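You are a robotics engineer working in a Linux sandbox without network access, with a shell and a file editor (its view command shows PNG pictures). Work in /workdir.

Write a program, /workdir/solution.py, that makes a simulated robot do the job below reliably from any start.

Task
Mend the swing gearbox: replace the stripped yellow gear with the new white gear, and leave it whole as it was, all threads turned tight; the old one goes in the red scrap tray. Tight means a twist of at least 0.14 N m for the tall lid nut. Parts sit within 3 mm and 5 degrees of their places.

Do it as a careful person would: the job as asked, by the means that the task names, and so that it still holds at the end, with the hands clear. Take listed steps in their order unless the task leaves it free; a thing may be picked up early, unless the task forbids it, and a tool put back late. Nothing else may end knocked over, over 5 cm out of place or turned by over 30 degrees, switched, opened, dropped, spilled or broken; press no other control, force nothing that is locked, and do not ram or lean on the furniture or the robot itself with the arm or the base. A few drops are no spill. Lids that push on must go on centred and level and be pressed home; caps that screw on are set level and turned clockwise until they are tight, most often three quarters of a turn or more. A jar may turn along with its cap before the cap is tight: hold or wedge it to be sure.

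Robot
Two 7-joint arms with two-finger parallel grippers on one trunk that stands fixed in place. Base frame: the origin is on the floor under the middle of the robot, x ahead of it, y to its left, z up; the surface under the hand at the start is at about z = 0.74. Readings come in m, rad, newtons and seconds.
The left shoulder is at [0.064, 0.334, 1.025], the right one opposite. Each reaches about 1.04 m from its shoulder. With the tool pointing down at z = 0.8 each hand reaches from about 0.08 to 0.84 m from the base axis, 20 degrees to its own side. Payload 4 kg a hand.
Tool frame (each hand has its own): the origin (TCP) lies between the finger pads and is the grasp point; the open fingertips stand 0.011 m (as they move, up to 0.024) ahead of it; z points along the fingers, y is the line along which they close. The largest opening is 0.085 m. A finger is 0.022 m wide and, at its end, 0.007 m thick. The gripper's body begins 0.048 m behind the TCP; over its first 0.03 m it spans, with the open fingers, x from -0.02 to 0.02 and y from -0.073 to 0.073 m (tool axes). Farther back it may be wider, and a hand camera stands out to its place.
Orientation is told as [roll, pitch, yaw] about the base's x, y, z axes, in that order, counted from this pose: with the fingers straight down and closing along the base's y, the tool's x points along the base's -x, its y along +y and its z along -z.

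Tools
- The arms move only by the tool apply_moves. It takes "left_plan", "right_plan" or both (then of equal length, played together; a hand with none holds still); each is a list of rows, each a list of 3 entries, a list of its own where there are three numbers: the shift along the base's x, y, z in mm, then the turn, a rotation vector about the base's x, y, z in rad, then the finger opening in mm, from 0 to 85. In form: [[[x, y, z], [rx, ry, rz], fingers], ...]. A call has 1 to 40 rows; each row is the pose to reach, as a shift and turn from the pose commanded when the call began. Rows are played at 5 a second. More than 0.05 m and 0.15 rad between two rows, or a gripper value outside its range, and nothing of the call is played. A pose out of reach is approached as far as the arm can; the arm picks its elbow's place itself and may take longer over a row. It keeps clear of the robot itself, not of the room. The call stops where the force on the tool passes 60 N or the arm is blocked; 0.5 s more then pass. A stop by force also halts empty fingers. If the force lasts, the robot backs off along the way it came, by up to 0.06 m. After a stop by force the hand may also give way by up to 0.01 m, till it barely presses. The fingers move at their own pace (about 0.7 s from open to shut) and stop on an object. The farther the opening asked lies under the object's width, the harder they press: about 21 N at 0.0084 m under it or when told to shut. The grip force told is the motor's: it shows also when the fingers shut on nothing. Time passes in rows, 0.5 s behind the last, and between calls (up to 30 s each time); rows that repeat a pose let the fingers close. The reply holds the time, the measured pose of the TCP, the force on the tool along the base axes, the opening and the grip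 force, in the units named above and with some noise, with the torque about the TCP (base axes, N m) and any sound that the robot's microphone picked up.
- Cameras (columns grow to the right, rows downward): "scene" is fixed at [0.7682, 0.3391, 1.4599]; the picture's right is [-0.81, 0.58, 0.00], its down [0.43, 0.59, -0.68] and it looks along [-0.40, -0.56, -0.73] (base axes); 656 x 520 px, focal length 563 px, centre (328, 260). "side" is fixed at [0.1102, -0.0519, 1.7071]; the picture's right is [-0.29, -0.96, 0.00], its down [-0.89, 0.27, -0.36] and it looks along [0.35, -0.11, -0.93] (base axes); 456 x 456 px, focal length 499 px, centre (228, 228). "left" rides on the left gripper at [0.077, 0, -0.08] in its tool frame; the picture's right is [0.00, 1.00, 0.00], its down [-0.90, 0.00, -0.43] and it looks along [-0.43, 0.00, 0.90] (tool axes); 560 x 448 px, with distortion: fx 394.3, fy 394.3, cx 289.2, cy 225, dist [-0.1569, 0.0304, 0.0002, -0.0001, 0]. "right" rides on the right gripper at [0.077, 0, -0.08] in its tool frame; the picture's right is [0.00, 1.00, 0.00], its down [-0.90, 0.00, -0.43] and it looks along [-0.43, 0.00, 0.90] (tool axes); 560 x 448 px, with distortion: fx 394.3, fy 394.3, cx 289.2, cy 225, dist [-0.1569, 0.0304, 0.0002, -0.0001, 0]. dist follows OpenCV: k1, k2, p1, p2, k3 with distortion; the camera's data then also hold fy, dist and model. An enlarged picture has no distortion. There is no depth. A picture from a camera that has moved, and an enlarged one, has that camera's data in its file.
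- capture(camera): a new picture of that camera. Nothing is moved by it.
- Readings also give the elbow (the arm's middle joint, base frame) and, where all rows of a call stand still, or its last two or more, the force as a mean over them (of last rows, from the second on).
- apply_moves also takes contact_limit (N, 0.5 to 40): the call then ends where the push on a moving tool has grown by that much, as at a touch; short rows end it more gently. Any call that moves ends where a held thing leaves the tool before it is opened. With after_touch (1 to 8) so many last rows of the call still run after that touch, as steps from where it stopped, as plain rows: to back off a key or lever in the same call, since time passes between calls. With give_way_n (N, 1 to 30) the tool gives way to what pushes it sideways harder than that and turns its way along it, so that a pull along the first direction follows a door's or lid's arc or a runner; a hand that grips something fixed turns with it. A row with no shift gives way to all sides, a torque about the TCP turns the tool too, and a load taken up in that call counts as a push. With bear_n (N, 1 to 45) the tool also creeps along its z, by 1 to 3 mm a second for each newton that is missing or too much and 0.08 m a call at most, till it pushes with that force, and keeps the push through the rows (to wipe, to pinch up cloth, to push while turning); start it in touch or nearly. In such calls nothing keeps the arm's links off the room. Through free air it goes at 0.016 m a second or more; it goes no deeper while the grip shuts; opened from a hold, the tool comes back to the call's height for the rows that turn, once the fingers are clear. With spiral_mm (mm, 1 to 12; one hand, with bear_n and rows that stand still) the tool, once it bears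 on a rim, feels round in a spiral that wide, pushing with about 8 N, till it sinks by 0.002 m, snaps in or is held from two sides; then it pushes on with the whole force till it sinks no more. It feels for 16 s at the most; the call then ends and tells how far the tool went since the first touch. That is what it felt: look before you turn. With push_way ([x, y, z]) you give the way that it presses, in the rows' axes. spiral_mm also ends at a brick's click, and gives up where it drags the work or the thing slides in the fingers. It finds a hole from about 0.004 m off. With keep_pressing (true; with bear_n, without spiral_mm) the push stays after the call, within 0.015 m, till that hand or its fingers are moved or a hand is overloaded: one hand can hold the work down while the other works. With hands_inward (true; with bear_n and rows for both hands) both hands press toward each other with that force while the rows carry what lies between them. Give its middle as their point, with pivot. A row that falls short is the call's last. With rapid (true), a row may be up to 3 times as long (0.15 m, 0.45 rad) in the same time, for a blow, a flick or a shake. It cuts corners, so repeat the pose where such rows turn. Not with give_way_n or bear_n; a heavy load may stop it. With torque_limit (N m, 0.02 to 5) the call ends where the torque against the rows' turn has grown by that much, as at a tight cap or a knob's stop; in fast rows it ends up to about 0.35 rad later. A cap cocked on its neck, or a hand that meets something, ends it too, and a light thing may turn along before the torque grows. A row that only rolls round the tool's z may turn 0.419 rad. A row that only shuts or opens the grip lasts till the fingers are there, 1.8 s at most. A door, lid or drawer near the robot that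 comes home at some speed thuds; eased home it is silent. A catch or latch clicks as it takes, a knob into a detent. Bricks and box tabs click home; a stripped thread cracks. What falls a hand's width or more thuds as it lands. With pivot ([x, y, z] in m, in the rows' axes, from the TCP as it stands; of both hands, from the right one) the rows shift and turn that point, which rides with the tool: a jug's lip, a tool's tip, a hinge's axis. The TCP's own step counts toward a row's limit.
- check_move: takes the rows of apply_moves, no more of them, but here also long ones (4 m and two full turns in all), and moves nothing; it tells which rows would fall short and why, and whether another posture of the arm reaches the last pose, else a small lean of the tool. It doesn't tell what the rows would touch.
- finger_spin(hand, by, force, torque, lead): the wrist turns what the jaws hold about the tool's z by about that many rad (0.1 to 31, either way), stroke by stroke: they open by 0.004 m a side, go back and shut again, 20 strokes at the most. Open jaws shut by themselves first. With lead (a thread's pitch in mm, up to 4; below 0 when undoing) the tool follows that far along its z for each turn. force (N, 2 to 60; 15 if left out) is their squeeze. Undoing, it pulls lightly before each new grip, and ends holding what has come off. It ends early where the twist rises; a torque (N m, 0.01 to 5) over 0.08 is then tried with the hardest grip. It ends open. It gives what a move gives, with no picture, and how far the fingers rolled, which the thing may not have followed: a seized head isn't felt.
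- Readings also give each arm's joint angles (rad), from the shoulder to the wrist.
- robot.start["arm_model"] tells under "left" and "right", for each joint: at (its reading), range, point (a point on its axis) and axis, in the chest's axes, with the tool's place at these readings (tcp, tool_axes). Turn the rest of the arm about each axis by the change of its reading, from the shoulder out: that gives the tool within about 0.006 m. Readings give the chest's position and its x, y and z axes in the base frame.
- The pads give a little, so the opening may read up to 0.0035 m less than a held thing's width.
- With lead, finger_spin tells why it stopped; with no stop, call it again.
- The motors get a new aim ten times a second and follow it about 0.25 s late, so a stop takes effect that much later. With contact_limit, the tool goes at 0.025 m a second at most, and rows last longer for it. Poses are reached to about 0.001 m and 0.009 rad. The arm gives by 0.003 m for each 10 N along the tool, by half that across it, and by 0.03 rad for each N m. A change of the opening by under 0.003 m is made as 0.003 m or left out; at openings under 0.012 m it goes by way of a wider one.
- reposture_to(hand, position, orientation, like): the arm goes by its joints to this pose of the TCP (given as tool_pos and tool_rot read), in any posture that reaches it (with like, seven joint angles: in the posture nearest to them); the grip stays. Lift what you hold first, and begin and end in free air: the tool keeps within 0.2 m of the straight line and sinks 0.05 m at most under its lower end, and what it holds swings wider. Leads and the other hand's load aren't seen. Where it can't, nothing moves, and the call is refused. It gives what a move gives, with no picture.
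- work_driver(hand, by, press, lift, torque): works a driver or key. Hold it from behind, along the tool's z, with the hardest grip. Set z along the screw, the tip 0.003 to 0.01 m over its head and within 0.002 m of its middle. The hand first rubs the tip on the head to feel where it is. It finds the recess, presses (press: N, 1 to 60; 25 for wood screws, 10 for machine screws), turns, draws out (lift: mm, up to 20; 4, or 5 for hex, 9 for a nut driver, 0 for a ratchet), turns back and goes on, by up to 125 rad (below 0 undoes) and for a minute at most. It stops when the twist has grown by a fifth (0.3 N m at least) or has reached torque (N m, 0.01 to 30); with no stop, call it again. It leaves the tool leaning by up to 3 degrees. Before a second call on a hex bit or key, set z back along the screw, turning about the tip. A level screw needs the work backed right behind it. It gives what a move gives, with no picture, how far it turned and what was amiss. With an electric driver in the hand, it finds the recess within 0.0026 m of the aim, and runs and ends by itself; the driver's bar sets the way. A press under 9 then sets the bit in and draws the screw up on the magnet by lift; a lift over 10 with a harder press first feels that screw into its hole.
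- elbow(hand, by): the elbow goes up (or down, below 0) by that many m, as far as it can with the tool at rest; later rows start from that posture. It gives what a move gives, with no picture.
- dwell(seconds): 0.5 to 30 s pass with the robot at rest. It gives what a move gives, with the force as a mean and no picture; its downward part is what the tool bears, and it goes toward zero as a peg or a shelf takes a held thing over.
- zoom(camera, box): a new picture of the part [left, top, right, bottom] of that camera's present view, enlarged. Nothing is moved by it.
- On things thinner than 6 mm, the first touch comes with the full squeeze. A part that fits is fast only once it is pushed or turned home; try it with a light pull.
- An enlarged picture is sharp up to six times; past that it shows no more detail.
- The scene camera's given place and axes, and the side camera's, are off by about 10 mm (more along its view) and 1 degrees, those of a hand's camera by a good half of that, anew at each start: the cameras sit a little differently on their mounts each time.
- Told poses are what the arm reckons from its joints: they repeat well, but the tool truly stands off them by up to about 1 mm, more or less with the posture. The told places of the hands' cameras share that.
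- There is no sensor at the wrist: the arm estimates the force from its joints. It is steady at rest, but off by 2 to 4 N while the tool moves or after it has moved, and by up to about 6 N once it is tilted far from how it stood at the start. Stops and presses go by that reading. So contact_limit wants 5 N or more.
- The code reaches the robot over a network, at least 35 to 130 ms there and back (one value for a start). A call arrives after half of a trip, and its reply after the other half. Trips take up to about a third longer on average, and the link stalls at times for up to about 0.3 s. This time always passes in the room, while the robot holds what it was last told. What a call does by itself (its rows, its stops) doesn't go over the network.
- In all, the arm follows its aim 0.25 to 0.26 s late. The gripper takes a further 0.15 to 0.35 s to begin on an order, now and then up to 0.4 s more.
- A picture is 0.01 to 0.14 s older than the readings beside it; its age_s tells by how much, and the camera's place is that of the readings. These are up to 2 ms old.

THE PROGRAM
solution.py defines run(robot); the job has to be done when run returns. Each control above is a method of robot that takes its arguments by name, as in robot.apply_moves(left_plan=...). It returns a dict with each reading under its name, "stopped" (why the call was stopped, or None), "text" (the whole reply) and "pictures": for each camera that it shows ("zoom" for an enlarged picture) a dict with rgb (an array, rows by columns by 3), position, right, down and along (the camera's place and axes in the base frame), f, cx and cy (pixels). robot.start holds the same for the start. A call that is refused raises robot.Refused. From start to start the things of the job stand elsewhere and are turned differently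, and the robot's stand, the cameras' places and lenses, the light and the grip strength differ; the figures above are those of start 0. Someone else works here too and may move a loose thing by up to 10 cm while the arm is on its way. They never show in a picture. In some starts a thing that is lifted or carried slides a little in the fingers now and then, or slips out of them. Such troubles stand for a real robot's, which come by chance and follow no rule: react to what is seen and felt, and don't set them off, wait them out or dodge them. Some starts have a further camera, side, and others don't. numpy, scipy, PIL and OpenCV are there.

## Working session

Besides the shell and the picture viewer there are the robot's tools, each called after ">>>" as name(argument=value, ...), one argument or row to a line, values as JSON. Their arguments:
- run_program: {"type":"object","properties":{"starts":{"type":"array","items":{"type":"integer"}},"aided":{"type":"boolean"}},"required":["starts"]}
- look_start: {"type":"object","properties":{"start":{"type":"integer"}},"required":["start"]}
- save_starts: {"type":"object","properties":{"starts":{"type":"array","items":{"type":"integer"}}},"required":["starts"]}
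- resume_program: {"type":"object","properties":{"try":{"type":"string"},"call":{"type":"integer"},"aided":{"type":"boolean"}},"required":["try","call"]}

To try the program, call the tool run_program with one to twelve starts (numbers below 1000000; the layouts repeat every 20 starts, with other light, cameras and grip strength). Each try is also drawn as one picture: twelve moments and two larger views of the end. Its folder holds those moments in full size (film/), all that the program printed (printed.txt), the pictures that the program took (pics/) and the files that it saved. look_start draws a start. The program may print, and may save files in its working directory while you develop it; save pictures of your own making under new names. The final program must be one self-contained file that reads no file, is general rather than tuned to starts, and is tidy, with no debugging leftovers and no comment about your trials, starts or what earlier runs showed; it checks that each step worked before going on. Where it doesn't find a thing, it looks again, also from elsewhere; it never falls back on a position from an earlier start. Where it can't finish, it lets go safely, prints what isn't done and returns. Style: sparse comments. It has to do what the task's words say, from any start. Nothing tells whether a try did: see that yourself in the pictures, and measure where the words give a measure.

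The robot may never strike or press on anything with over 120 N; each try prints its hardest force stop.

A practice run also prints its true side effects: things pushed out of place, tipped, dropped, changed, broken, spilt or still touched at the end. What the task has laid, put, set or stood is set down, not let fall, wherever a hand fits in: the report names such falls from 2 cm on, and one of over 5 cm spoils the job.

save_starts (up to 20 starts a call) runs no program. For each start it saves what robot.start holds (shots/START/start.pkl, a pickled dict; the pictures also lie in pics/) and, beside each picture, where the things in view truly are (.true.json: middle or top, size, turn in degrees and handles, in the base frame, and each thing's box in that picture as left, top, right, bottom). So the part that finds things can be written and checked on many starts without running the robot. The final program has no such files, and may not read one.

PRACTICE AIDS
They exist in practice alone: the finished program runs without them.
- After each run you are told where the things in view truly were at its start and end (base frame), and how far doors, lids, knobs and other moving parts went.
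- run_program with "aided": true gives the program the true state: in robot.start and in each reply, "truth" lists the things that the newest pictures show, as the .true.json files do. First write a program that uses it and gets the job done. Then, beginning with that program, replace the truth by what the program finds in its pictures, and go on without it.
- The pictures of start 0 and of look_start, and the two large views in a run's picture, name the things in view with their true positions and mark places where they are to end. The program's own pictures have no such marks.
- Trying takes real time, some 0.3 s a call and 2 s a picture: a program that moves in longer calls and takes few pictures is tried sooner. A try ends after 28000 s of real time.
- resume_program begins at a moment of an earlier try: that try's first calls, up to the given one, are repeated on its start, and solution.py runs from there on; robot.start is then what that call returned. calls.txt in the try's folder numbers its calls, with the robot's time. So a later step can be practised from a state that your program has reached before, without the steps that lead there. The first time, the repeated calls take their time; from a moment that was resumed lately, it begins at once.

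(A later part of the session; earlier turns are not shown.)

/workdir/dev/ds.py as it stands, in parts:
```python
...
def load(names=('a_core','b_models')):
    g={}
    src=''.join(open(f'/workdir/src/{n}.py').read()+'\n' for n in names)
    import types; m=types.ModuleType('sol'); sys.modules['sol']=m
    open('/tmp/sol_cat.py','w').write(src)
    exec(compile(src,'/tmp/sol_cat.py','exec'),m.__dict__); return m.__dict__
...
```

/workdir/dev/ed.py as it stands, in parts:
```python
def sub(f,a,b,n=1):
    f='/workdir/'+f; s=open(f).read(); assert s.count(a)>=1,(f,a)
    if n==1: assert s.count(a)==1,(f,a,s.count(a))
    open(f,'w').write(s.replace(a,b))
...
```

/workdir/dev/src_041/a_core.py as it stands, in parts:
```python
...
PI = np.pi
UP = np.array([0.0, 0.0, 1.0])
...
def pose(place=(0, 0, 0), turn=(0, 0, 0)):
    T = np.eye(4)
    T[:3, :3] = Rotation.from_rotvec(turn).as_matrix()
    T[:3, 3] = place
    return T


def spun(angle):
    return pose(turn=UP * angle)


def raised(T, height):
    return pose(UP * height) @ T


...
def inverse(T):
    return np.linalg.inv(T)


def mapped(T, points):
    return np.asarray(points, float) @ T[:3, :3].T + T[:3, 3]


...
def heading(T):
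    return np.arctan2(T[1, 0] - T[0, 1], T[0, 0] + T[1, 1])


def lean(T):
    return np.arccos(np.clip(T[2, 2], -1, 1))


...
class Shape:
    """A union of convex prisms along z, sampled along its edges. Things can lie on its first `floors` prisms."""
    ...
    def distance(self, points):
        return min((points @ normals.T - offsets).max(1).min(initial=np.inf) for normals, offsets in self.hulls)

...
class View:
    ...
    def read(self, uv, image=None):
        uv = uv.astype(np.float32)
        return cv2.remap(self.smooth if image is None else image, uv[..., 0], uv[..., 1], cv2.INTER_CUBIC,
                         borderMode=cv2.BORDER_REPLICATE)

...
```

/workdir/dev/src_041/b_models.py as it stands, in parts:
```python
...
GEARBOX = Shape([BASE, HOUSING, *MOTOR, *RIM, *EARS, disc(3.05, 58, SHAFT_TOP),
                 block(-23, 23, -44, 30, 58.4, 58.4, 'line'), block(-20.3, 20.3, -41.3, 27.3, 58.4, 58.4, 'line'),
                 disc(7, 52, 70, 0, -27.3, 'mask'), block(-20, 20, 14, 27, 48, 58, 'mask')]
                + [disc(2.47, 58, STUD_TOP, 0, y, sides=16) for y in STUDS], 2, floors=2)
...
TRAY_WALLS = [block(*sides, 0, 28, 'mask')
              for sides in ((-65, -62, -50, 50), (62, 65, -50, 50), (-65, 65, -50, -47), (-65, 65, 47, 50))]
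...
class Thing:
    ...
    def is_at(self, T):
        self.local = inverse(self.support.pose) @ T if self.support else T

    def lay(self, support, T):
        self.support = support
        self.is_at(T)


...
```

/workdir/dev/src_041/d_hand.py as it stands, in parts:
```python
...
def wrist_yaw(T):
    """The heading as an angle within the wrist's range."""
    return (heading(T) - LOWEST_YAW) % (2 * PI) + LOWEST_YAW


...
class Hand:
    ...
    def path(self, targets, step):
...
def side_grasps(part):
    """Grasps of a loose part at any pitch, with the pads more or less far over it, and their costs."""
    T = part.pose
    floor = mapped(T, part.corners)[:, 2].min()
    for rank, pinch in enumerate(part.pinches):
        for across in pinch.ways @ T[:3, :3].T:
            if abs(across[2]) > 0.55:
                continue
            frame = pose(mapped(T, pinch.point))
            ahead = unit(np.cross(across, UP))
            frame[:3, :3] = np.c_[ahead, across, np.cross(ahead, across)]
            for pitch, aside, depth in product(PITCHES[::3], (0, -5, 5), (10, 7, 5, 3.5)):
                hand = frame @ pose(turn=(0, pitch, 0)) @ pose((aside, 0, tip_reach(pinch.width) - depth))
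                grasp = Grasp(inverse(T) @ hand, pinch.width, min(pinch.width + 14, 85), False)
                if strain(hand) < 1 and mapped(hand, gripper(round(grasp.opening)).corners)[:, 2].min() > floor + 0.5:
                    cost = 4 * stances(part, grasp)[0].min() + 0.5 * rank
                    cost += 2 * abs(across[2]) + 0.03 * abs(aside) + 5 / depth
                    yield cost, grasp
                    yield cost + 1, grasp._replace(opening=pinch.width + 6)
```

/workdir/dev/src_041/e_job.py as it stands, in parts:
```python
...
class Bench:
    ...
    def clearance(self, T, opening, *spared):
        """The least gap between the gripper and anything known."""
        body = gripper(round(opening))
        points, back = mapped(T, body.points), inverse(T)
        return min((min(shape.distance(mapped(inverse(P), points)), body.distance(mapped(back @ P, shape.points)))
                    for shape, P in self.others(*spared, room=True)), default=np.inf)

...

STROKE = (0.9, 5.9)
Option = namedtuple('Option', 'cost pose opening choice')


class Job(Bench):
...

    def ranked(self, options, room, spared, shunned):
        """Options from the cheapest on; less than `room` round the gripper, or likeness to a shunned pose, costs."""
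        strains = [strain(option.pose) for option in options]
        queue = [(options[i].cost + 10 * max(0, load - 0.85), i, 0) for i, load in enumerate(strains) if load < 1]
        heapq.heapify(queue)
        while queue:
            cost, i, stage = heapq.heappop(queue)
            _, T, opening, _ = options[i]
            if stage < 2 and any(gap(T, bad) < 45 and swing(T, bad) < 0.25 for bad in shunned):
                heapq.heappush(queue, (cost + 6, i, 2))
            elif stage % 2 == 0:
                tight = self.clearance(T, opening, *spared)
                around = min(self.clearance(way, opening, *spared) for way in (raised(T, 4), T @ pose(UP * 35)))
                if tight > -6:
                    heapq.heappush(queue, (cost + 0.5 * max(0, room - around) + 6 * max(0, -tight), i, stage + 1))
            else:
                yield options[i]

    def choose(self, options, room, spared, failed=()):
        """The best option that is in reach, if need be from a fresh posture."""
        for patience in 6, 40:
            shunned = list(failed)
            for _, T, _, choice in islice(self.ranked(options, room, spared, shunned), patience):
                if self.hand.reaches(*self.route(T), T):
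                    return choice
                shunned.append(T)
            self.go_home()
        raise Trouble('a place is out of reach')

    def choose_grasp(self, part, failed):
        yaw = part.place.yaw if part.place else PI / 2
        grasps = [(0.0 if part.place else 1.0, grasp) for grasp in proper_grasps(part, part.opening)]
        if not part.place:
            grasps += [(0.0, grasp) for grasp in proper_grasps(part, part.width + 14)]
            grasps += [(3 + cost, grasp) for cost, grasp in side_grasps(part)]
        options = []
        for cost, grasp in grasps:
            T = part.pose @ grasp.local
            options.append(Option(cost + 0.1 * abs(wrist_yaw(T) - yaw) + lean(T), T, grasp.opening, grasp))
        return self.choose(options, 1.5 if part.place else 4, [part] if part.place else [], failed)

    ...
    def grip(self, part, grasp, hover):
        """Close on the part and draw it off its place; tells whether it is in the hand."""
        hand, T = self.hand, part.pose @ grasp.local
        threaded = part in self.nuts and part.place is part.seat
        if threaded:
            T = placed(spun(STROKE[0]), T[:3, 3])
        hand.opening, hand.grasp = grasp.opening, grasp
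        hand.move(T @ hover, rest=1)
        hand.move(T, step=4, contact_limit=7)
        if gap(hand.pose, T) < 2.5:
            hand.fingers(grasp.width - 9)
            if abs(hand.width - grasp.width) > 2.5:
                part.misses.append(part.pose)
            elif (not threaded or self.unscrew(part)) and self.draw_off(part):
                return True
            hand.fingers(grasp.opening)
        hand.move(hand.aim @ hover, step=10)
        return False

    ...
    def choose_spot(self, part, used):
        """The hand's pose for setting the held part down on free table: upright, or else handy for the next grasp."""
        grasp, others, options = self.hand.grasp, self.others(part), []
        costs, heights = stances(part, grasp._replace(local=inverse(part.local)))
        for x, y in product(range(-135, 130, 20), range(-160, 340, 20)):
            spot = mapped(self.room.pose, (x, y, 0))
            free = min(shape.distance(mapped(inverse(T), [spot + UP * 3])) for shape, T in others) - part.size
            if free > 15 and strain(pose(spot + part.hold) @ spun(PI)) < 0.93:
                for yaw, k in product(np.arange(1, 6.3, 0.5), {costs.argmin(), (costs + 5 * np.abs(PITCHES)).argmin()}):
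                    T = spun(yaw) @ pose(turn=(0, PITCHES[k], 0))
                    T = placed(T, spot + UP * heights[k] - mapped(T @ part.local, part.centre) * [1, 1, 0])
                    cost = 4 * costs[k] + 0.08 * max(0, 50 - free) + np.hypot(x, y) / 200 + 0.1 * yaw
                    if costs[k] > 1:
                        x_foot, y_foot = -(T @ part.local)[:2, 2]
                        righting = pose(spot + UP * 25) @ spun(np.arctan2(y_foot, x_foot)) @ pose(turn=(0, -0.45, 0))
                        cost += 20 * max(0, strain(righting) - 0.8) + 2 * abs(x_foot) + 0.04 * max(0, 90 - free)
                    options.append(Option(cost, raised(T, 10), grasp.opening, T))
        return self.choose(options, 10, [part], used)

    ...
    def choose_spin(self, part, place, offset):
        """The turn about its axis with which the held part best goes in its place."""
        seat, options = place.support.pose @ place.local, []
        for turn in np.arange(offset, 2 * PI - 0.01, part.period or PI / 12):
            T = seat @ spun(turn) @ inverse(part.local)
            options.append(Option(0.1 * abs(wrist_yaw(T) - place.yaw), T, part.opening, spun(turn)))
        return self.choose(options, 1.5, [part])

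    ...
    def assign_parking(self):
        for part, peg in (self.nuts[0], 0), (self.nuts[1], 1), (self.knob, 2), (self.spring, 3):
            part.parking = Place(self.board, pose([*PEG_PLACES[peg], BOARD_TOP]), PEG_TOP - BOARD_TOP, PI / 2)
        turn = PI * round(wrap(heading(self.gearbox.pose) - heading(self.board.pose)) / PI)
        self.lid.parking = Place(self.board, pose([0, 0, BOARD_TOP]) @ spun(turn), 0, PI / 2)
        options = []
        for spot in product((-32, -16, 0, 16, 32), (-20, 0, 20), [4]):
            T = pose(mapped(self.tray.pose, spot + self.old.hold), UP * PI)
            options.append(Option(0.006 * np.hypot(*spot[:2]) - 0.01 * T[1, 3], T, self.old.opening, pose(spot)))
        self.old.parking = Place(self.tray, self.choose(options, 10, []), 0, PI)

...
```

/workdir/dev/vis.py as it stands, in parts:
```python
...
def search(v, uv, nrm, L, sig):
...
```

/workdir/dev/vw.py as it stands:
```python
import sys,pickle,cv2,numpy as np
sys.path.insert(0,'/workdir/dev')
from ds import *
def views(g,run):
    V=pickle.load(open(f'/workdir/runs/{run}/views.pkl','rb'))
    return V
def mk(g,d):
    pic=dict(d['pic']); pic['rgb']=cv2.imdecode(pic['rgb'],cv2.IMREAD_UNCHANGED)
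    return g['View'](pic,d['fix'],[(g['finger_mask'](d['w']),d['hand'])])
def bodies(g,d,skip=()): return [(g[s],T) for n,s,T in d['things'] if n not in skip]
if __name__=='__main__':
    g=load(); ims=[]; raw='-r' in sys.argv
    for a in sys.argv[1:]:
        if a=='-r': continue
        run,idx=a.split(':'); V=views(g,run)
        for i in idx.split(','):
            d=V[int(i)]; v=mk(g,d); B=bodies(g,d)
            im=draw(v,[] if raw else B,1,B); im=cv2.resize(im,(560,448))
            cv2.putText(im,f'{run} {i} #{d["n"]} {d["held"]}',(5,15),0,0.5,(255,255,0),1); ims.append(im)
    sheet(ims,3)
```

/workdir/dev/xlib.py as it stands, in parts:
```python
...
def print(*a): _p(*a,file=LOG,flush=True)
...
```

View /tmp/m.png

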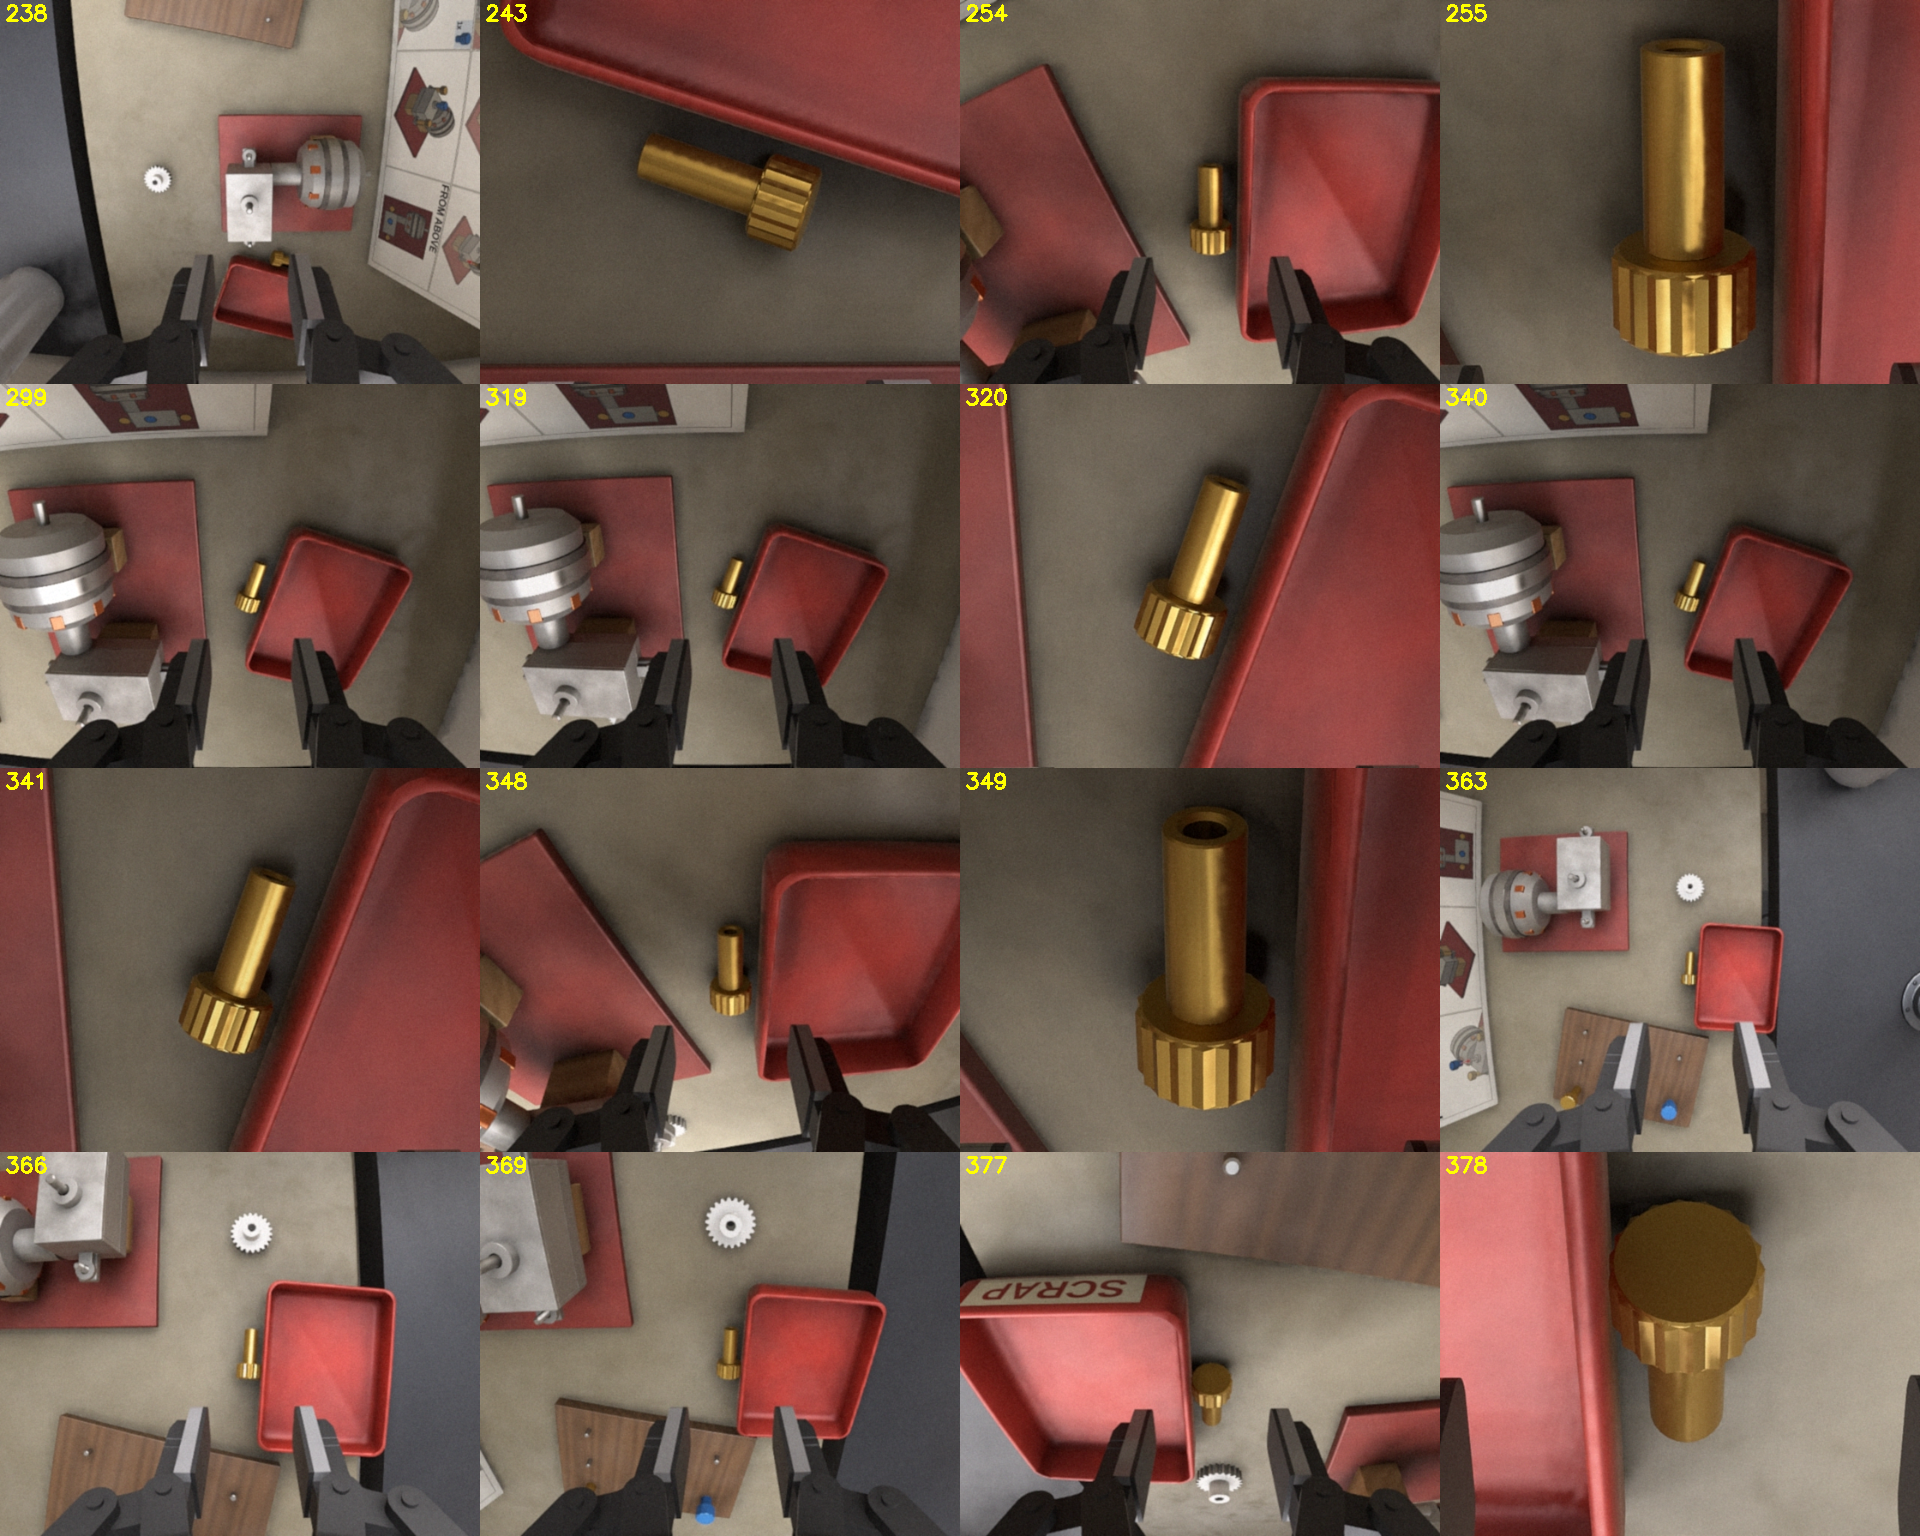

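```bash
cd /workdir; cat dev/t27.py; cat dev/x_near.py; cat dev/x_drop.py; cat dev/dg.py; cat dev/ed.py
```

```text
"""planner on made-up lying parts"""
import sys,time; sys.path.insert(0,'/workdir/dev')
from vw import *
g=load(('a_core','b_models','c_find','d_hand','e_job')); globals().update({k:v for k,v in g.items() if not k.startswith('__') and k not in('views',)})
st=pickle.load(open('/workdir/shots/1/start.pkl','rb'))
class R: start=st; Refused=Exception
g['Hand'].reaches=lambda s,*a: True
V=pickle.load(open('/workdir/runs/035_start60/views.pkl','rb')); th={n:P for n,s,P in V[-1]['things']}
rng=np.random.default_rng(1)
for kind in sys.argv[1].split(','):
  for k in range(int(sys.argv[2])):
    job=Job(R)
    for t in job.gearbox,job.board,job.tray: t.is_at(th[t.name])
    job.room.is_at(pose(job.gearbox.pose[:3,3]))
    p={'new':job.new,'nut':job.nuts[0],'knob':job.knob,'lid':job.lid,'spring':job.spring}[kind]
    tilt,h=p.rests[1 if len(sys.argv)<4 else int(sys.argv[3])]
    while True:
        c=job.gearbox.pose[:3,3]+[rng.uniform(-150,150),rng.uniform(-150,300),h]
        for s,P,z in (BOARD,job.board.pose,12),(GEARBOX,job.gearbox.pose,8):
            if s.distance(mapped(inverse(P),[c-UP*(h-3)]))<0: c=c+UP*z
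        if min(s.distance(mapped(inverse(P),[c+UP*4])) for s,P in job.others(p))>min(h+3,p.size): break
    T=pose(c)@spun(rng.uniform(0,6.28))@pose(turn=(tilt,0,0))@pose(-p.centre)
    p.lay(job.room,T); t=time.time()
    out=[]; used=[]
    for cycle in range(5):
        try: gr=job.choose_grasp(p,[])
        except Trouble: out.append('TROUBLE'); break
        if gr.proper: out.append('DONE'); break
        H=p.pose@gr.local; clr=job.clearance(H,gr.opening)
        p.support=None; p.local=inverse(gr.local); job.hand.grasp=gr
        Q=job.choose_spot(p,used); used.append(Q); E=Q@p.local; rest,h=min([r for r in p.rests if not 0<r[0]<1],key=lambda r:abs(r[0]-lean(E)))
        out.append('[w%.0f l%.2f y%.1f c%.1f -> %s l%.2f y%.1f s%.2f t%.2f]'%(gr.width,lean(H),wrist_yaw(H),clr,(Q-job.room.pose)[:2,3].round(),lean(Q),wrist_yaw(Q),strain(Q),lean(E)))
        ax=np.cross(UP,E[:3,2])+1e-9; mid=mapped(E,p.centre); mid[2]=job.room.pose[2,3]+h
        N=pose(turn=unit(ax)*(rest-lean(E)))@E; p.lay(job.room,placed(N,mid-N[:3,:3]@p.centre))
    print(kind,(c-job.gearbox.pose[:3,3]).round(),*out,'%.0fs'%(time.time()-t),flush=True)

# ---- practice harness: let go of carried parts at random moments
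_rng = np.random.default_rng(int(abs(np.sum(np.array([1.])))))
_D = dict(part=None, left=None, count={}, p=0.4)
_get = _Robot.__getattr__
def _getattr(s, name):
    call = _get(s, name)
    if name != 'apply_moves': return call
    def apply_moves(**kw):
        hand = _S['job'].hand; part = hand.held
        if 'rng' not in _D: _D['rng'] = np.random.default_rng(int(np.asarray(s.start['pictures']['scene']['rgb'], float).sum()) % 100003 + _SEED)
        rng = _D['rng']
        if part is not _D['part']:
            _D['part'] = part; _D['left'] = None
            if part and _D['count'].get(id(part), 0) < 1 and rng.random() < _D['p'] * _WEIGHT.get(part.name, 1):
                _D['left'] = int(rng.integers(1, 26)); _D['low'] = part.pose[2, 3] + 12
        if part and _D['left'] is not None and 'right_plan' in kw and 'bear_n' not in kw:
            rows = kw['right_plan']
            for k, row in enumerate(rows):
                if hand.aim[2, 3] + row[0][2] + part.local[2, 3] > _D['low'] or _D['low'] < 0:
                    _D['low'] = -1; _D['left'] -= 1
                    if _NEAR:
                        d = np.hypot(*(hand.aim[:2, 3] + row[0][:2] - _S['job'].gearbox.pose[:2, 3]))
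                        _D['left'] = 0 if d < 75 and hand.aim[2, 3] + row[0][2] + part.local[2, 3] > 860 and rng.random() < (0.5 if d > 2 else 0.12) else 5
                if _D['left'] == 0:
                    wide = min(85, hand.grasp.width + 5)
                    tail = (rows[k:] + rows[-1:] * 3)[:3]
                    plan = (rows[:k] + [[r[0], r[1], wide] for r in tail])[:38]
                    plan += [[plan[-1][0], plan[-1][1], wide], [plan[-1][0], plan[-1][1], max(0, hand.grasp.width - 9)]]
                    log('HARNESS left the tool', part.name, hand.aim[:3, 3] + row[0])
                    _D['left'] = None; _D['count'][id(part)] = 1
                    rep = dict(call(**dict(kw, right_plan=plan))); rep['stopped'] = 'the held thing left the tool'
                    return rep
        return call(**kw)
    return apply_moves
_Robot.__getattr__ = _getattr
_SEED = 0
_WEIGHT = {'lid nut': 0.6}
_NEAR = False


# ---- practice harness: let go of carried parts at random moments
_rng = np.random.default_rng(int(abs(np.sum(np.array([1.])))))
_D = dict(part=None, left=None, count={}, p=0.4)
_get = _Robot.__getattr__
def _getattr(s, name):
    call = _get(s, name)
    if name != 'apply_moves': return call
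    def apply_moves(**kw):
        hand = _S['job'].hand; part = hand.held
        if 'rng' not in _D: _D['rng'] = np.random.default_rng(int(np.asarray(s.start['pictures']['scene']['rgb'], float).sum()) % 100003 + _SEED)
        rng = _D['rng']
        if part is not _D['part']:
            _D['part'] = part; _D['left'] = None
            if part and _D['count'].get(id(part), 0) < 1 and rng.random() < _D['p'] * _WEIGHT.get(part.name, 1):
                _D['left'] = int(rng.integers(1, 26)); _D['low'] = part.pose[2, 3] + 12
        if part and _D['left'] is not None and 'right_plan' in kw and 'bear_n' not in kw:
            rows = kw['right_plan']
            for k, row in enumerate(rows):
                if hand.aim[2, 3] + row[0][2] + part.local[2, 3] > _D['low'] or _D['low'] < 0:
                    _D['low'] = -1; _D['left'] -= 1
                    if _NEAR:
                        d = np.hypot(*(hand.aim[:2, 3] + row[0][:2] - _S['job'].gearbox.pose[:2, 3]))
                        _D['left'] = 0 if d < 75 and hand.aim[2, 3] + row[0][2] + part.local[2, 3] > 860 and rng.random() < (0.5 if d > 2 else 0.12) else 5
                if _D['left'] == 0:
                    wide = min(85, hand.grasp.width + 5)
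                    tail = (rows[k:] + rows[-1:] * 3)[:3]
                    plan = (rows[:k] + [[r[0], r[1], wide] for r in tail])[:38]
                    plan += [[plan[-1][0], plan[-1][1], wide], [plan[-1][0], plan[-1][1], max(0, hand.grasp.width - 9)]]
                    log('HARNESS left the tool', part.name, hand.aim[:3, 3] + row[0])
                    _D['left'] = None; _D['count'][id(part)] = 1
                    rep = dict(call(**dict(kw, right_plan=plan))); rep['stopped'] = 'the held thing left the tool'
                    return rep
        return call(**kw)
    return apply_moves
_Robot.__getattr__ = _getattr
_SEED = 0
_WEIGHT = {'lid nut': 0.6}
_NEAR = False
import sys,re,glob
import numpy as np
for pat in sys.argv[1:]:
  for d in sorted(glob.glob('/workdir/runs/%s*'%pat)):
    try: L=open(d+'/log.txt').read().split('\n')
    except OSError: continue
    ev=[]; was=None; cur=''; spins=[]; fs=[]
    for l in L:
        m=re.match(r'\s*([\d.]+) #(\d+) (.*)',l)
        if not m:
            if 'Error' in l: ev.append(l[:100])
            continue
        n,s=m.group(2),re.sub(r'\s+',' ',m.group(3)).strip()
        if s.startswith(('put ','take ')): cur=s
        if 'left the tool' in s: ev.append(f'#{n} DROP[{cur}]')
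        if s.startswith('seek') and int(n)>30 and 'new gear' not in s: ev.append(f'#{n} {s}')
        if s.startswith('-> seek') : ev.append(f'#{n} found {s.split("None")[1][:60]}') if int(n)>80 else None
        if s.startswith('-> find_loose') and float(re.search(r' (\d\.\d\d) ',s).group(1))<0.45: ev.append(f'#{n} weak {s[14:34]}')
        if re.match(r'-> (grip|put|lower|unscrew|screw|sight|track|push_home) .*False',s): ev.append(f'#{n} {s[3:].split("False")[0]}NO')
        if s.startswith('lay_down') and int(n)>70: ev.append(f'#{n} {s}')
        if 'spiral_mm' in s:
            t=re.search(r'first touch: (\[.*?\])',s); ev.append(f'#{n} spiral[{cur[4:]}]'+(str([round(x*1000,1) for x in eval(t.group(1))]) if t else ''))
        if s.startswith('sight_held'): was=np.array(re.search(r'was \[(.*?)\]',s).group(1).split(),float)
        if s.startswith('-> sight_held'):
            now=np.array(re.search(r'local \[(.*?)\]',s).group(1).split(),float)
            if np.abs(now-was).max()>1.2: ev.append(f'#{n} slid[{cur[4:]}]{(now-was).round(1)}')
        if s.startswith('CHECK'): ev.append(f'#{n} check') if not ev or 'check' not in ev[-1] else None
        if s.startswith('repost') and int(n)>3: ev.append(f'#{n} repost')
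        if s.startswith('finger'): fs.append(('S' if 'rose' in s else '-')+re.search(r"'torque': 0?([\d.]+)",s).group(1))
        if s.startswith('-> screw'): fs.append('|')
        if s.startswith('find_support') and int(n)>30: ev.append(f'#{n} {s}')
        if 'heard:' in s and not re.search('heard: (pop|snap)$',s): ev.append(f'#{n} '+s[s.index('heard:'):][:30])
        if 'stopped in row' in s and 'TOUCH' not in s and 'spiral' not in s and 'left the tool' not in s: ev.append(f'#{n} '+s[s.index('stopped in'):][:80])
        if s.startswith('-> choose_grasp') and (float(s.split('clr')[1])<0.3 or 'False' in s): ev.append(f'#{n} grasp{s[15:].split("hand")[0]}{s[s.index("proper"):]}')
    print(d.split('/')[-1],' '.join(fs)); print('   ','; '.join(ev))
def sub(f,a,b,n=1):
    f='/workdir/'+f; s=open(f).read(); assert s.count(a)>=1,(f,a)
    if n==1: assert s.count(a)==1,(f,a,s.count(a))
    open(f,'w').write(s.replace(a,b))
def between(f,a,b,new):
    f='/workdir/'+f; s=open(f).read(); i=s.index(a); j=s.index(b,i) if b else len(s)
    open(f,'w').write(s[:i]+new+s[j:])
```

```bash
cd /workdir; python3 - <<'E'
import glob,re
rows=[]
for f in sorted(glob.glob('runs/0[34]*/log.txt')):
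    L=open(f).read().split('\n'); cur=None
    for i,l in enumerate(L):
        m=re.search(r'-> choose_grasp (.*?) hand .* w(\d+) o(\d+) proper (\w+) clr (\S+)',l)
        if m: cur=m.groups()
        if re.search(r'#\d+ grip ',l) and cur:
            ws=[]
            for k in L[i+1:i+400]:
                if '-> grip' in k: res=k.split('-> grip')[1][:22]; break
                m=re.search(r' w([\d.]+) g(\d+)',k)
                if m: ws.append((float(m.group(1)),int(m.group(2))))
            else: res='drop'
            g=[w for w,gg in ws if gg>5]
            if g: rows.append((cur[0],cur[1],cur[3],g[0],res,f.split('/')[1]))
import collections
D=collections.defaultdict(list)
for n,w,p,g,res,f in rows: D[(n,w,p)].append(g)
import numpy as np
for k,v in sorted(D.items()): print(k,len(v),np.percentile(v,[0,5,50,95,100]).round(1))
E
```

```text
('knob', '20', 'False') 6 [19.1 19.2 19.5 19.5 19.5]
('knob', '20', 'True') 107 [19.1 19.5 20.  20.1 20.2]
('lid', '46', 'True') 114 [45.8 45.9 46.  46.1 46.5]
('lid', '74', 'False') 1 [74. 74. 74. 74. 74.]
('lid nut', '11', 'False') 2 [10.4 10.4 10.4 10.5 10.5]
('lid nut', '20', 'False') 8 [19.2 19.2 19.4 20.  20. ]
('lid nut', '20', 'True') 211 [19.2 19.4 19.6 20.  20.2]
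('lid nut', '40', 'False') 1 [39.6 39.6 39.6 39.6 39.6]
('new gear', '15', 'False') 7 [14.  14.  14.1 15.  15.1]
('new gear', '15', 'True') 88 [13.9 14.  14.5 14.8 15.2]
('new gear', '34', 'False') 3 [30.5 30.5 30.7 31.2 31.3]
('old gear', '15', 'True') 55 [14.7 14.7 14.8 14.9 14.9]
('spring', '14', 'False') 15 [12.7 12.7 13.1 14.1 14.1]
('spring', '14', 'True') 123 [ 5.9 13.1 14.  14.1 14.1]
```

```bash
cd /workdir; python3 - <<'E'
import sys; sys.path.insert(0,'dev')
from ed import *
f='src/e_job.py'
sub(f,"""Option = namedtuple('Option', 'cost pose opening choice')
""","""# `jaws` are the openings that the fingers take at the pose, each with the things that they may then touch.
Option = namedtuple('Option', 'cost pose jaws choice')
""")
sub(f,"""STROKE = (0.9, 5.9)
""","""STROKE = (0.9, 5.9)

""")
sub(f,"def ranked(self, options, room, spared, shunned):","def ranked(self, options, room, shunned):")
sub(f,"_, T, opening, _ = options[i]","_, T, jaws, _ = options[i]")
sub(f,"""tight = self.clearance(T, opening, *spared)
                around = min(self.clearance(way, opening, *spared) for way in (raised(T, 4), T @ pose(UP * 35)))""",
"""tight = min(self.clearance(T, *state) for state in jaws)
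                around = min(self.clearance(way, *jaws[0]) for way in (raised(T, 4), T @ pose(UP * 35)))""")
sub(f,"def choose(self, options, room, spared, failed=()):","def choose(self, options, room, failed=()):")
sub(f,"self.ranked(options, room, spared, shunned)","self.ranked(options, room, shunned)")
sub(f,"""            options.append(Option(cost + 0.1 * abs(wrist_yaw(T) - yaw) + lean(T), T, grasp.opening, grasp))
        return self.choose(options, 1.5 if part.place else 4, [part] if part.place else [], failed)""",
"""            jaws = [(grasp.opening, part)] if part.place else [(grasp.opening,), (grasp.width, part, self.room)]
            options.append(Option(cost + 0.1 * abs(wrist_yaw(T) - yaw) + lean(T), T, jaws, grasp))
        return self.choose(options, 1.5 if part.place else 4, failed)""")
sub(f,"if abs(hand.width - grasp.width) > 2.5:","if not -2.5 < hand.width - grasp.width < 1.5:")
sub(f,"""Option(cost, raised(T, 10), grasp.opening, T))
        return self.choose(options, 10, [part], used)""","""Option(cost, raised(T, 10), [(grasp.opening, part)], T))
        return self.choose(options, 10, used)""")
sub(f,"""T, part.opening, spun(turn)))
        return self.choose(options, 1.5, [part])""","""T, [(part.opening, part)], spun(turn)))
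        return self.choose(options, 1.5)""")
sub(f,"T, self.old.opening, pose(spot)))","T, [(self.old.opening,)], pose(spot)))")
sub(f,"self.choose(options, 10, []), 0, PI)","self.choose(options, 10), 0, PI)")
E
grep -n "self.choose(\|ranked(" src/*.py; awk 'length>120' src/[a-e]*.py; cat dev/vw.py | head -40
cat > dev/t28.py <<'E'
"""planner on parts lying against the tray's wall, outside and inside"""
import sys,time; sys.path.insert(0,'/workdir/dev')
from vw import *
g=load(('a_core','b_models','c_find','d_hand','e_job')); globals().update({k:v for k,v in g.items() if not k.startswith('__') and k not in('views',)})
st=pickle.load(open('/workdir/shots/1/start.pkl','rb'))
class R: start=st; Refused=Exception
g['Hand'].reaches=lambda s,*a: True
g['Job'].go_home=lambda s: None
import glob
runs=sorted(glob.glob('/workdir/runs/035_start*/views.pkl'))
TH=[{n:P for n,s,P in pickle.load(open(r,'rb'))[-1]['things']} for r in runs[:6]]
rng=np.random.default_rng(int(sys.argv[3]) if len(sys.argv)>3 else 1)
for kind in sys.argv[1].split(','):
  for k in range(int(sys.argv[2])):
    job=Job(R); th=TH[rng.integers(len(TH))]
    for t in job.gearbox,job.board,job.tray: t.is_at(th[t.name])
    job.room.is_at(pose(job.gearbox.pose[:3,3]))
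    p={'new':job.new,'nut':job.nuts[0],'knob':job.knob,'lid':job.lid,'spring':job.spring}[kind]
    tilt,h=p.rests[1] if kind!='new' else p.rests[rng.integers(len(p.rests))]
    inside=rng.random()<0.35
    while True:
        c=mapped(job.tray.pose,[rng.uniform(-90,90),rng.uniform(-75,75),h+4*inside])
        loc=mapped(inverse(job.tray.pose),c)
        if (abs(loc[0])<62 and abs(loc[1])<47)!=inside: continue
        if not inside and c[1]<job.tray.pose[1,3]-20: continue
        yaw=heading(job.tray.pose)+(rng.integers(4)*PI/2+rng.normal()*0.1 if rng.random()<0.7 else rng.uniform(0,6.28))
        T=pose(c)@spun(yaw)@pose(turn=(tilt,0,0))@pose(-p.centre)
        d=Shape(TRAY_WALLS).distance(mapped(inverse(job.tray.pose)@T,p.corners))
        if 0<d<3 and GEARBOX.distance(mapped(inverse(job.gearbox.pose)@T,p.corners))>0: break
    p.lay(job.room,T); t=time.time()
    try: gr=job.choose_grasp(p,[])
    except Trouble: print(kind,'TROUBLE'); continue
    H=p.pose@gr.local
    print(kind,'in ' if inside else 'out',(c-job.gearbox.pose[:3,3]).round(),'gap %.1f'%d,'w%.0f o%.0f lean%.2f yaw%.1f'%(gr.width,gr.opening,lean(H),wrist_yaw(H)),'open %.1f shut %.1f'%(job.clearance(H,gr.opening),job.clearance(H,gr.width,p,job.room)),'%.0fs'%(time.time()-t),flush=True)
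E
(OMP_NUM_THREADS=1 python3 dev/t28.py nut 16 > /tmp/a.txt 2>&1 & OMP_NUM_THREADS=1 python3 dev/t28.py spring,knob 8 > /tmp/b.txt 2>&1; wait); cat /tmp/a.txt /tmp/b.txt
```

```text
src/e_job.py:276:    def ranked(self, options, room, shunned):
src/e_job.py:298:            for _, T, _, choice in islice(self.ranked(options, room, shunned), patience):
src/e_job.py:316:        return self.choose(options, 1.5 if part.place else 4, failed)
src/e_job.py:394:        return self.choose(options, 10, used)
src/e_job.py:477:        return self.choose(options, 1.5)
src/e_job.py:553:        self.old.parking = Place(self.tray, self.choose(options, 10), 0, PI)
import sys,pickle,cv2,numpy as np
sys.path.insert(0,'/workdir/dev')
from ds import *
def views(g,run):
    V=pickle.load(open(f'/workdir/runs/{run}/views.pkl','rb'))
    return V
def mk(g,d):
    pic=dict(d['pic']); pic['rgb']=cv2.imdecode(pic['rgb'],cv2.IMREAD_UNCHANGED)
    return g['View'](pic,d['fix'],[(g['finger_mask'](d['w']),d['hand'])])
def bodies(g,d,skip=()): return [(g[s],T) for n,s,T in d['things'] if n not in skip]
if __name__=='__main__':
    g=load(); ims=[]; raw='-r' in sys.argv
    for a in sys.argv[1:]:
        if a=='-r': continue
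        run,idx=a.split(':'); V=views(g,run)
        for i in idx.split(','):
            d=V[int(i)]; v=mk(g,d); B=bodies(g,d)
            im=draw(v,[] if raw else B,1,B); im=cv2.resize(im,(560,448))
            cv2.putText(im,f'{run} {i} #{d["n"]} {d["held"]}',(5,15),0,0.5,(255,255,0),1); ims.append(im)
    sheet(ims,3)
nut out [ -82. -159.    8.] gap 0.9 w20 o34 lean0.15 yaw3.0 open 0.7 shut 0.1 9s
nut out [-148. -147.    9.] gap 0.7 w20 o34 lean0.30 yaw2.0 open -1.9 shut -3.1 7s
nut out [  54. -158.    8.] gap 1.5 w40 o54 lean0.15 yaw1.4 open 0.3 shut 2.8 11s
nut out [  46. -194.    8.] gap 0.5 w11 o25 lean0.30 yaw5.9 open 2.0 shut 4.0 2s
nut out [ 107. -158.    8.] gap 2.5 w40 o54 lean0.15 yaw2.2 open 0.5 shut 2.8 9s
nut in  [ -50. -132.   12.] gap 2.6 w20 o34 lean0.30 yaw3.0 open -1.3 shut -3.4 11s
nut in  [ -29. -132.   12.] gap 1.4 w11 o25 lean0.00 yaw1.5 open 1.4 shut 0.9 11s
nut out [  41. -177.    8.] gap 0.4 w20 o26 lean0.75 yaw1.1 open -0.5 shut -0.3 15s
nut in  [ -61. -131.   12.] gap 1.7 w40 o54 lean0.15 yaw3.1 open 4.3 shut 2.3 15s
nut in  [ -23. -229.   12.] gap 0.7 w20 o34 lean0.00 yaw2.6 open -2.0 shut -3.0 12s
nut out [  10. -178.    8.] gap 0.9 w20 o34 lean0.30 yaw5.3 open 1.0 shut 21.5 1s
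nut in  [ -84. -173.   12.] gap 2.8 w20 o34 lean0.30 yaw2.8 open 0.8 shut 0.1 1s
nut in  [-127. -172.   13.] gap 0.8 w11 o17 lean0.45 yaw1.2 open -1.4 shut 0.7 9s
nut out [  30. -198.    8.] gap 0.1 w20 o34 lean0.26 yaw4.1 open -1.9 shut -1.9 17s
nut out [  31. -136.    9.] gap 1.1 w40 o54 lean0.15 yaw1.1 open 0.6 shut 0.8 14s
nut out [-122. -161.    8.] gap 2.3 w20 o34 lean0.30 yaw2.7 open 0.9 shut 4.6 1s
spring out [ -12. -112.    7.] gap 0.3 w14 o28 lean0.15 yaw6.4 open -3.3 shut -3.5 4s
spring out [-130. -179.    7.] gap 1.6 w14 o28 lean0.30 yaw3.7 open -2.2 shut -3.8 2s
spring out [  34. -178.    7.] gap 0.8 w14 o28 lean0.00 yaw2.1 open -1.8 shut -1.7 2s
spring in  [  12. -186.   11.] gap 1.6 w14 o20 lean0.00 yaw5.9 open -2.0 shut -1.8 4s
spring out [-109. -123.    7.] gap 2.5 w14 o28 lean0.30 yaw3.5 open -2.0 shut -2.8 2s
spring in  [  64. -272.   11.] gap 1.9 w14 o20 lean0.45 yaw1.3 open -4.7 shut -4.2 4s
spring in  [ 115. -194.   11.] gap 2.9 w14 o28 lean0.00 yaw3.6 open -1.4 shut -0.9 2s
spring out [-168. -154.    7.] gap 1.9 w14 o28 lean0.45 yaw3.5 open -4.1 shut -5.0 2s
knob out [ -37. -122.   10.] gap 2.9 w25 o39 lean0.00 yaw2.7 open 3.5 shut 5.0 2s
knob out [-122. -161.   10.] gap 1.9 w20 o34 lean0.45 yaw4.1 open -1.6 shut -3.4 8s
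knob out [ -48. -152.   10.] gap 2.8 w25 o31 lean1.05 yaw2.4 open -1.1 shut -1.2 12s
knob in  [ -75. -115.   14.] gap 1.5 w25 o39 lean0.15 yaw4.1 open 2.3 shut 1.2 3s
knob out [  52. -153.   10.] gap 2.4 w25 o39 lean0.15 yaw4.0 open 1.0 shut 1.3 4s
knob in  [ -49. -131.   14.] gap 2.9 w20 o34 lean0.00 yaw3.5 open -2.4 shut -2.2 10s
knob out [ -91. -128.   10.] gap 0.8 w25 o39 lean0.15 yaw1.1 open 1.8 shut 0.7 4s
knob in  [ -75. -133.   14.] gap 0.6 w20 o34 lean0.15 yaw2.8 open -1.7 shut -2.8 10s
```

```bash
cd /workdir; cat >> dev/t28.py <<'E'
    if len(sys.argv)>4:
        rows=[]
        for cost,q in side_grasps(p):
            H=p.pose@q.local; a,b=job.clearance(H,q.opening),job.clearance(H,q.width,p,job.room)
            rows.append((cost+3+6*max(0,-min(a,b)),cost,q.width,q.opening,lean(H),wrist_yaw(H),a,b,*(H[:3,3]-p.middle)))
        rows.sort(); print(len(rows)); np.set_printoptions(precision=2,suppress=True,linewidth=200); print(np.array(rows[:6])); rows.sort(key=lambda r:-min(r[6:8])); print(np.array(rows[:4]))
E
OMP_NUM_THREADS=1 python3 dev/t28.py spring 3 1 v
```

```text
spring out [ -12. -112.    7.] gap 0.3 w14 o28 lean0.15 yaw6.4 open -3.3 shut -3.5 4s
104
[[27.2   3.12 14.   28.    0.15  6.38 -3.35 -3.51 -2.96 -0.3  20.01]
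 [28.2   4.12 14.   20.    0.15  6.38 -3.31 -3.51 -2.96 -0.3  20.01]
 [29.13  3.53 14.   20.    0.    6.38 -3.77 -3.51 -4.93 -0.5  18.74]
 [29.56  3.96 14.   20.    0.    6.38 -3.77 -3.51 -4.93 -0.5  20.24]
 [31.85  7.77 14.   28.    0.15  3.24 -3.35 -3.51 -2.96 -0.3  20.01]
 [32.79  4.04 14.   20.    0.    6.38 -4.29 -3.51  0.05  0.01 18.74]]
[[31.85  7.77 14.   28.    0.15  3.24 -3.35 -3.51 -2.96 -0.3  20.01]
 [32.85  8.77 14.   20.    0.15  3.24 -3.31 -3.51 -2.96 -0.3  20.01]
 [27.2   3.12 14.   28.    0.15  6.38 -3.35 -3.51 -2.96 -0.3  20.01]
 [28.2   4.12 14.   20.    0.15  6.38 -3.31 -3.51 -2.96 -0.3  20.01]]
spring out [-130. -179.    7.] gap 1.6 w14 o28 lean0.30 yaw3.7 open -2.2 shut -3.8 2s
12
[[33.97  8.36 13.5  27.5   0.3   3.69 -2.24 -3.77  1.01  0.67 20.83]
 [34.97  9.36 13.5  19.5   0.3   3.69 -3.69 -3.77  1.01  0.67 20.83]
 [35.22  4.79 14.   20.    0.3   2.12 -4.57 -4.28  0.6  -0.99 20.81]
 [36.53  3.79 14.   28.    0.3   2.12 -4.96 -4.28  0.6  -0.99 20.81]
 [39.41  8.98 14.   20.    0.3   5.26 -4.57 -4.28  0.6  -0.99 20.81]
 [39.54  8.36 13.5  27.5   0.45  3.69 -4.43 -4.7   3.66  2.28 20.42]]
[[33.97  8.36 13.5  27.5   0.3   3.69 -2.24 -3.77  1.01  0.67 20.83]
 [34.97  9.36 13.5  19.5   0.3   3.69 -3.69 -3.77  1.01  0.67 20.83]
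 [39.41  8.98 14.   20.    0.3   5.26 -4.57 -4.28  0.6  -0.99 20.81]
 [35.22  4.79 14.   20.    0.3   2.12 -4.57 -4.28  0.6  -0.99 20.81]]
spring out [  34. -178.    7.] gap 0.8 w14 o28 lean0.00 yaw2.1 open -1.8 shut -1.7 2s
84
[[21.48  7.43 14.   28.    0.    5.28 -1.84 -1.7  -2.69  4.27 18.74]
 [21.48  7.43 14.   28.    0.    2.13 -1.84 -1.7  -2.69  4.27 18.74]
 [21.91  7.86 14.   28.    0.    5.28 -1.84 -1.7  -2.69  4.27 20.24]
 [21.91  7.86 14.   28.    0.    2.13 -1.84 -1.7  -2.69  4.27 20.24]
 [22.06  8.43 14.   20.    0.    5.28 -1.77 -1.7  -2.69  4.27 18.74]
 [22.06  8.43 14.   20.    0.    2.13 -1.77 -1.7  -2.69  4.27 18.74]]
[[22.06  8.43 14.   20.    0.    5.28 -1.77 -1.7  -2.69  4.27 18.74]
 [22.49  8.86 14.   20.    0.    5.28 -1.77 -1.7  -2.69  4.27 20.24]
 [22.06  8.43 14.   20.    0.    2.13 -1.77 -1.7  -2.69  4.27 18.74]
 [22.49  8.86 14.   20.    0.    2.13 -1.77 -1.7  -2.69  4.27 20.24]]
```

```bash
cd /workdir; python3 - <<'E'
import sys; sys.path.insert(0,'dev')
from ed import *
f='src/d_hand.py'
sub(f,"(0, -5, 5), (10, 7, 5, 3.5)","(0, -5, 5, -8.5, 8.5), (10, 7, 5, 3.5)")
sub(f,"0.03 * abs(aside) + 5 / depth","(aside / 8) ** 4 + 5 / depth")
E
(OMP_NUM_THREADS=1 python3 dev/t28.py nut 16 > /tmp/a.txt 2>&1 & OMP_NUM_THREADS=1 python3 dev/t28.py spring,knob 8 > /tmp/b.txt 2>&1; wait); cat /tmp/a.txt /tmp/b.txt
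```

```text
nut out [ -82. -159.    8.] gap 0.9 w20 o34 lean0.15 yaw3.0 open 0.7 shut 0.1 15s
nut out [-148. -147.    9.] gap 0.7 w20 o34 lean0.30 yaw2.0 open -1.9 shut -3.1 13s
nut out [  54. -158.    8.] gap 1.5 w40 o54 lean0.15 yaw1.4 open 0.3 shut 2.8 14s
nut out [  46. -194.    8.] gap 0.5 w11 o25 lean0.30 yaw5.9 open 2.0 shut 4.0 2s
nut out [ 107. -158.    8.] gap 2.5 w40 o54 lean0.15 yaw2.2 open 0.5 shut 2.8 12s
nut in  [ -50. -132.   12.] gap 2.6 w20 o34 lean0.30 yaw3.0 open -1.3 shut -3.4 21s
nut in  [ -29. -132.   12.] gap 1.4 w11 o25 lean0.30 yaw4.6 open 0.1 shut 0.3 9s
nut out [  41. -177.    8.] gap 0.4 w20 o34 lean0.30 yaw4.3 open 0.3 shut 2.0 7s
nut in  [ -61. -131.   12.] gap 1.7 w40 o54 lean0.15 yaw3.1 open 4.3 shut 2.3 23s
nut in  [ -23. -229.   12.] gap 0.7 w20 o34 lean0.00 yaw2.6 open -2.0 shut -3.0 24s
nut out [  10. -178.    8.] gap 0.9 w20 o34 lean0.30 yaw5.3 open 1.0 shut 21.5 2s
nut in  [ -84. -173.   12.] gap 2.8 w20 o34 lean0.30 yaw2.8 open 0.8 shut 0.1 2s
nut in  [-127. -172.   13.] gap 0.8 w11 o17 lean0.45 yaw1.2 open -1.4 shut 0.7 19s
nut out [  30. -198.    8.] gap 0.1 w40 o54 lean0.15 yaw2.6 open -0.2 shut 0.4 35s
nut out [  31. -136.    9.] gap 1.1 w40 o54 lean0.15 yaw1.1 open 0.6 shut 3.8 27s
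nut out [-122. -161.    8.] gap 2.3 w20 o34 lean0.30 yaw2.7 open 0.9 shut 4.6 2s
spring out [ -12. -112.    7.] gap 0.3 w14 o20 lean0.00 yaw1.7 open -2.4 shut -1.7 9s
spring out [-130. -179.    7.] gap 1.6 w14 o20 lean1.05 yaw2.1 open -1.3 shut -1.1 3s
spring out [  34. -178.    7.] gap 0.8 w14 o28 lean0.00 yaw2.1 open 1.6 shut 1.7 4s
spring in  [  12. -186.   11.] gap 1.6 w14 o20 lean0.00 yaw5.9 open -0.3 shut 1.5 4s
spring out [-109. -123.    7.] gap 2.5 w14 o28 lean0.15 yaw1.9 open -0.4 shut -0.3 4s
spring in  [  64. -272.   11.] gap 1.9 w14 o28 lean0.90 yaw1.3 open -4.5 shut -3.3 9s
spring in  [ 115. -194.   11.] gap 2.9 w14 o28 lean0.00 yaw3.6 open 1.9 shut 1.6 3s
spring out [-168. -154.    7.] gap 1.9 w14 o28 lean0.30 yaw3.5 open -3.8 shut -3.6 3s
knob out [ -37. -122.   10.] gap 2.9 w25 o39 lean0.00 yaw2.7 open 3.5 shut 5.0 3s
knob out [-122. -161.   10.] gap 1.9 w25 o31 lean0.30 yaw2.5 open -1.8 shut -1.4 12s
knob out [ -48. -152.   10.] gap 2.8 w25 o31 lean1.05 yaw2.4 open -1.1 shut -1.2 19s
knob in  [ -75. -115.   14.] gap 1.5 w25 o39 lean0.15 yaw4.1 open 2.3 shut 1.2 5s
knob out [  52. -153.   10.] gap 2.4 w25 o39 lean0.15 yaw4.0 open 1.0 shut 1.3 6s
knob in  [ -49. -131.   14.] gap 2.9 w20 o34 lean0.00 yaw3.5 open -2.4 shut -2.2 17s
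knob out [ -91. -128.   10.] gap 0.8 w25 o39 lean0.15 yaw1.1 open 1.8 shut 0.7 4s
knob in  [ -75. -133.   14.] gap 0.6 w20 o34 lean0.15 yaw2.8 open -1.7 shut -2.8 17s
```

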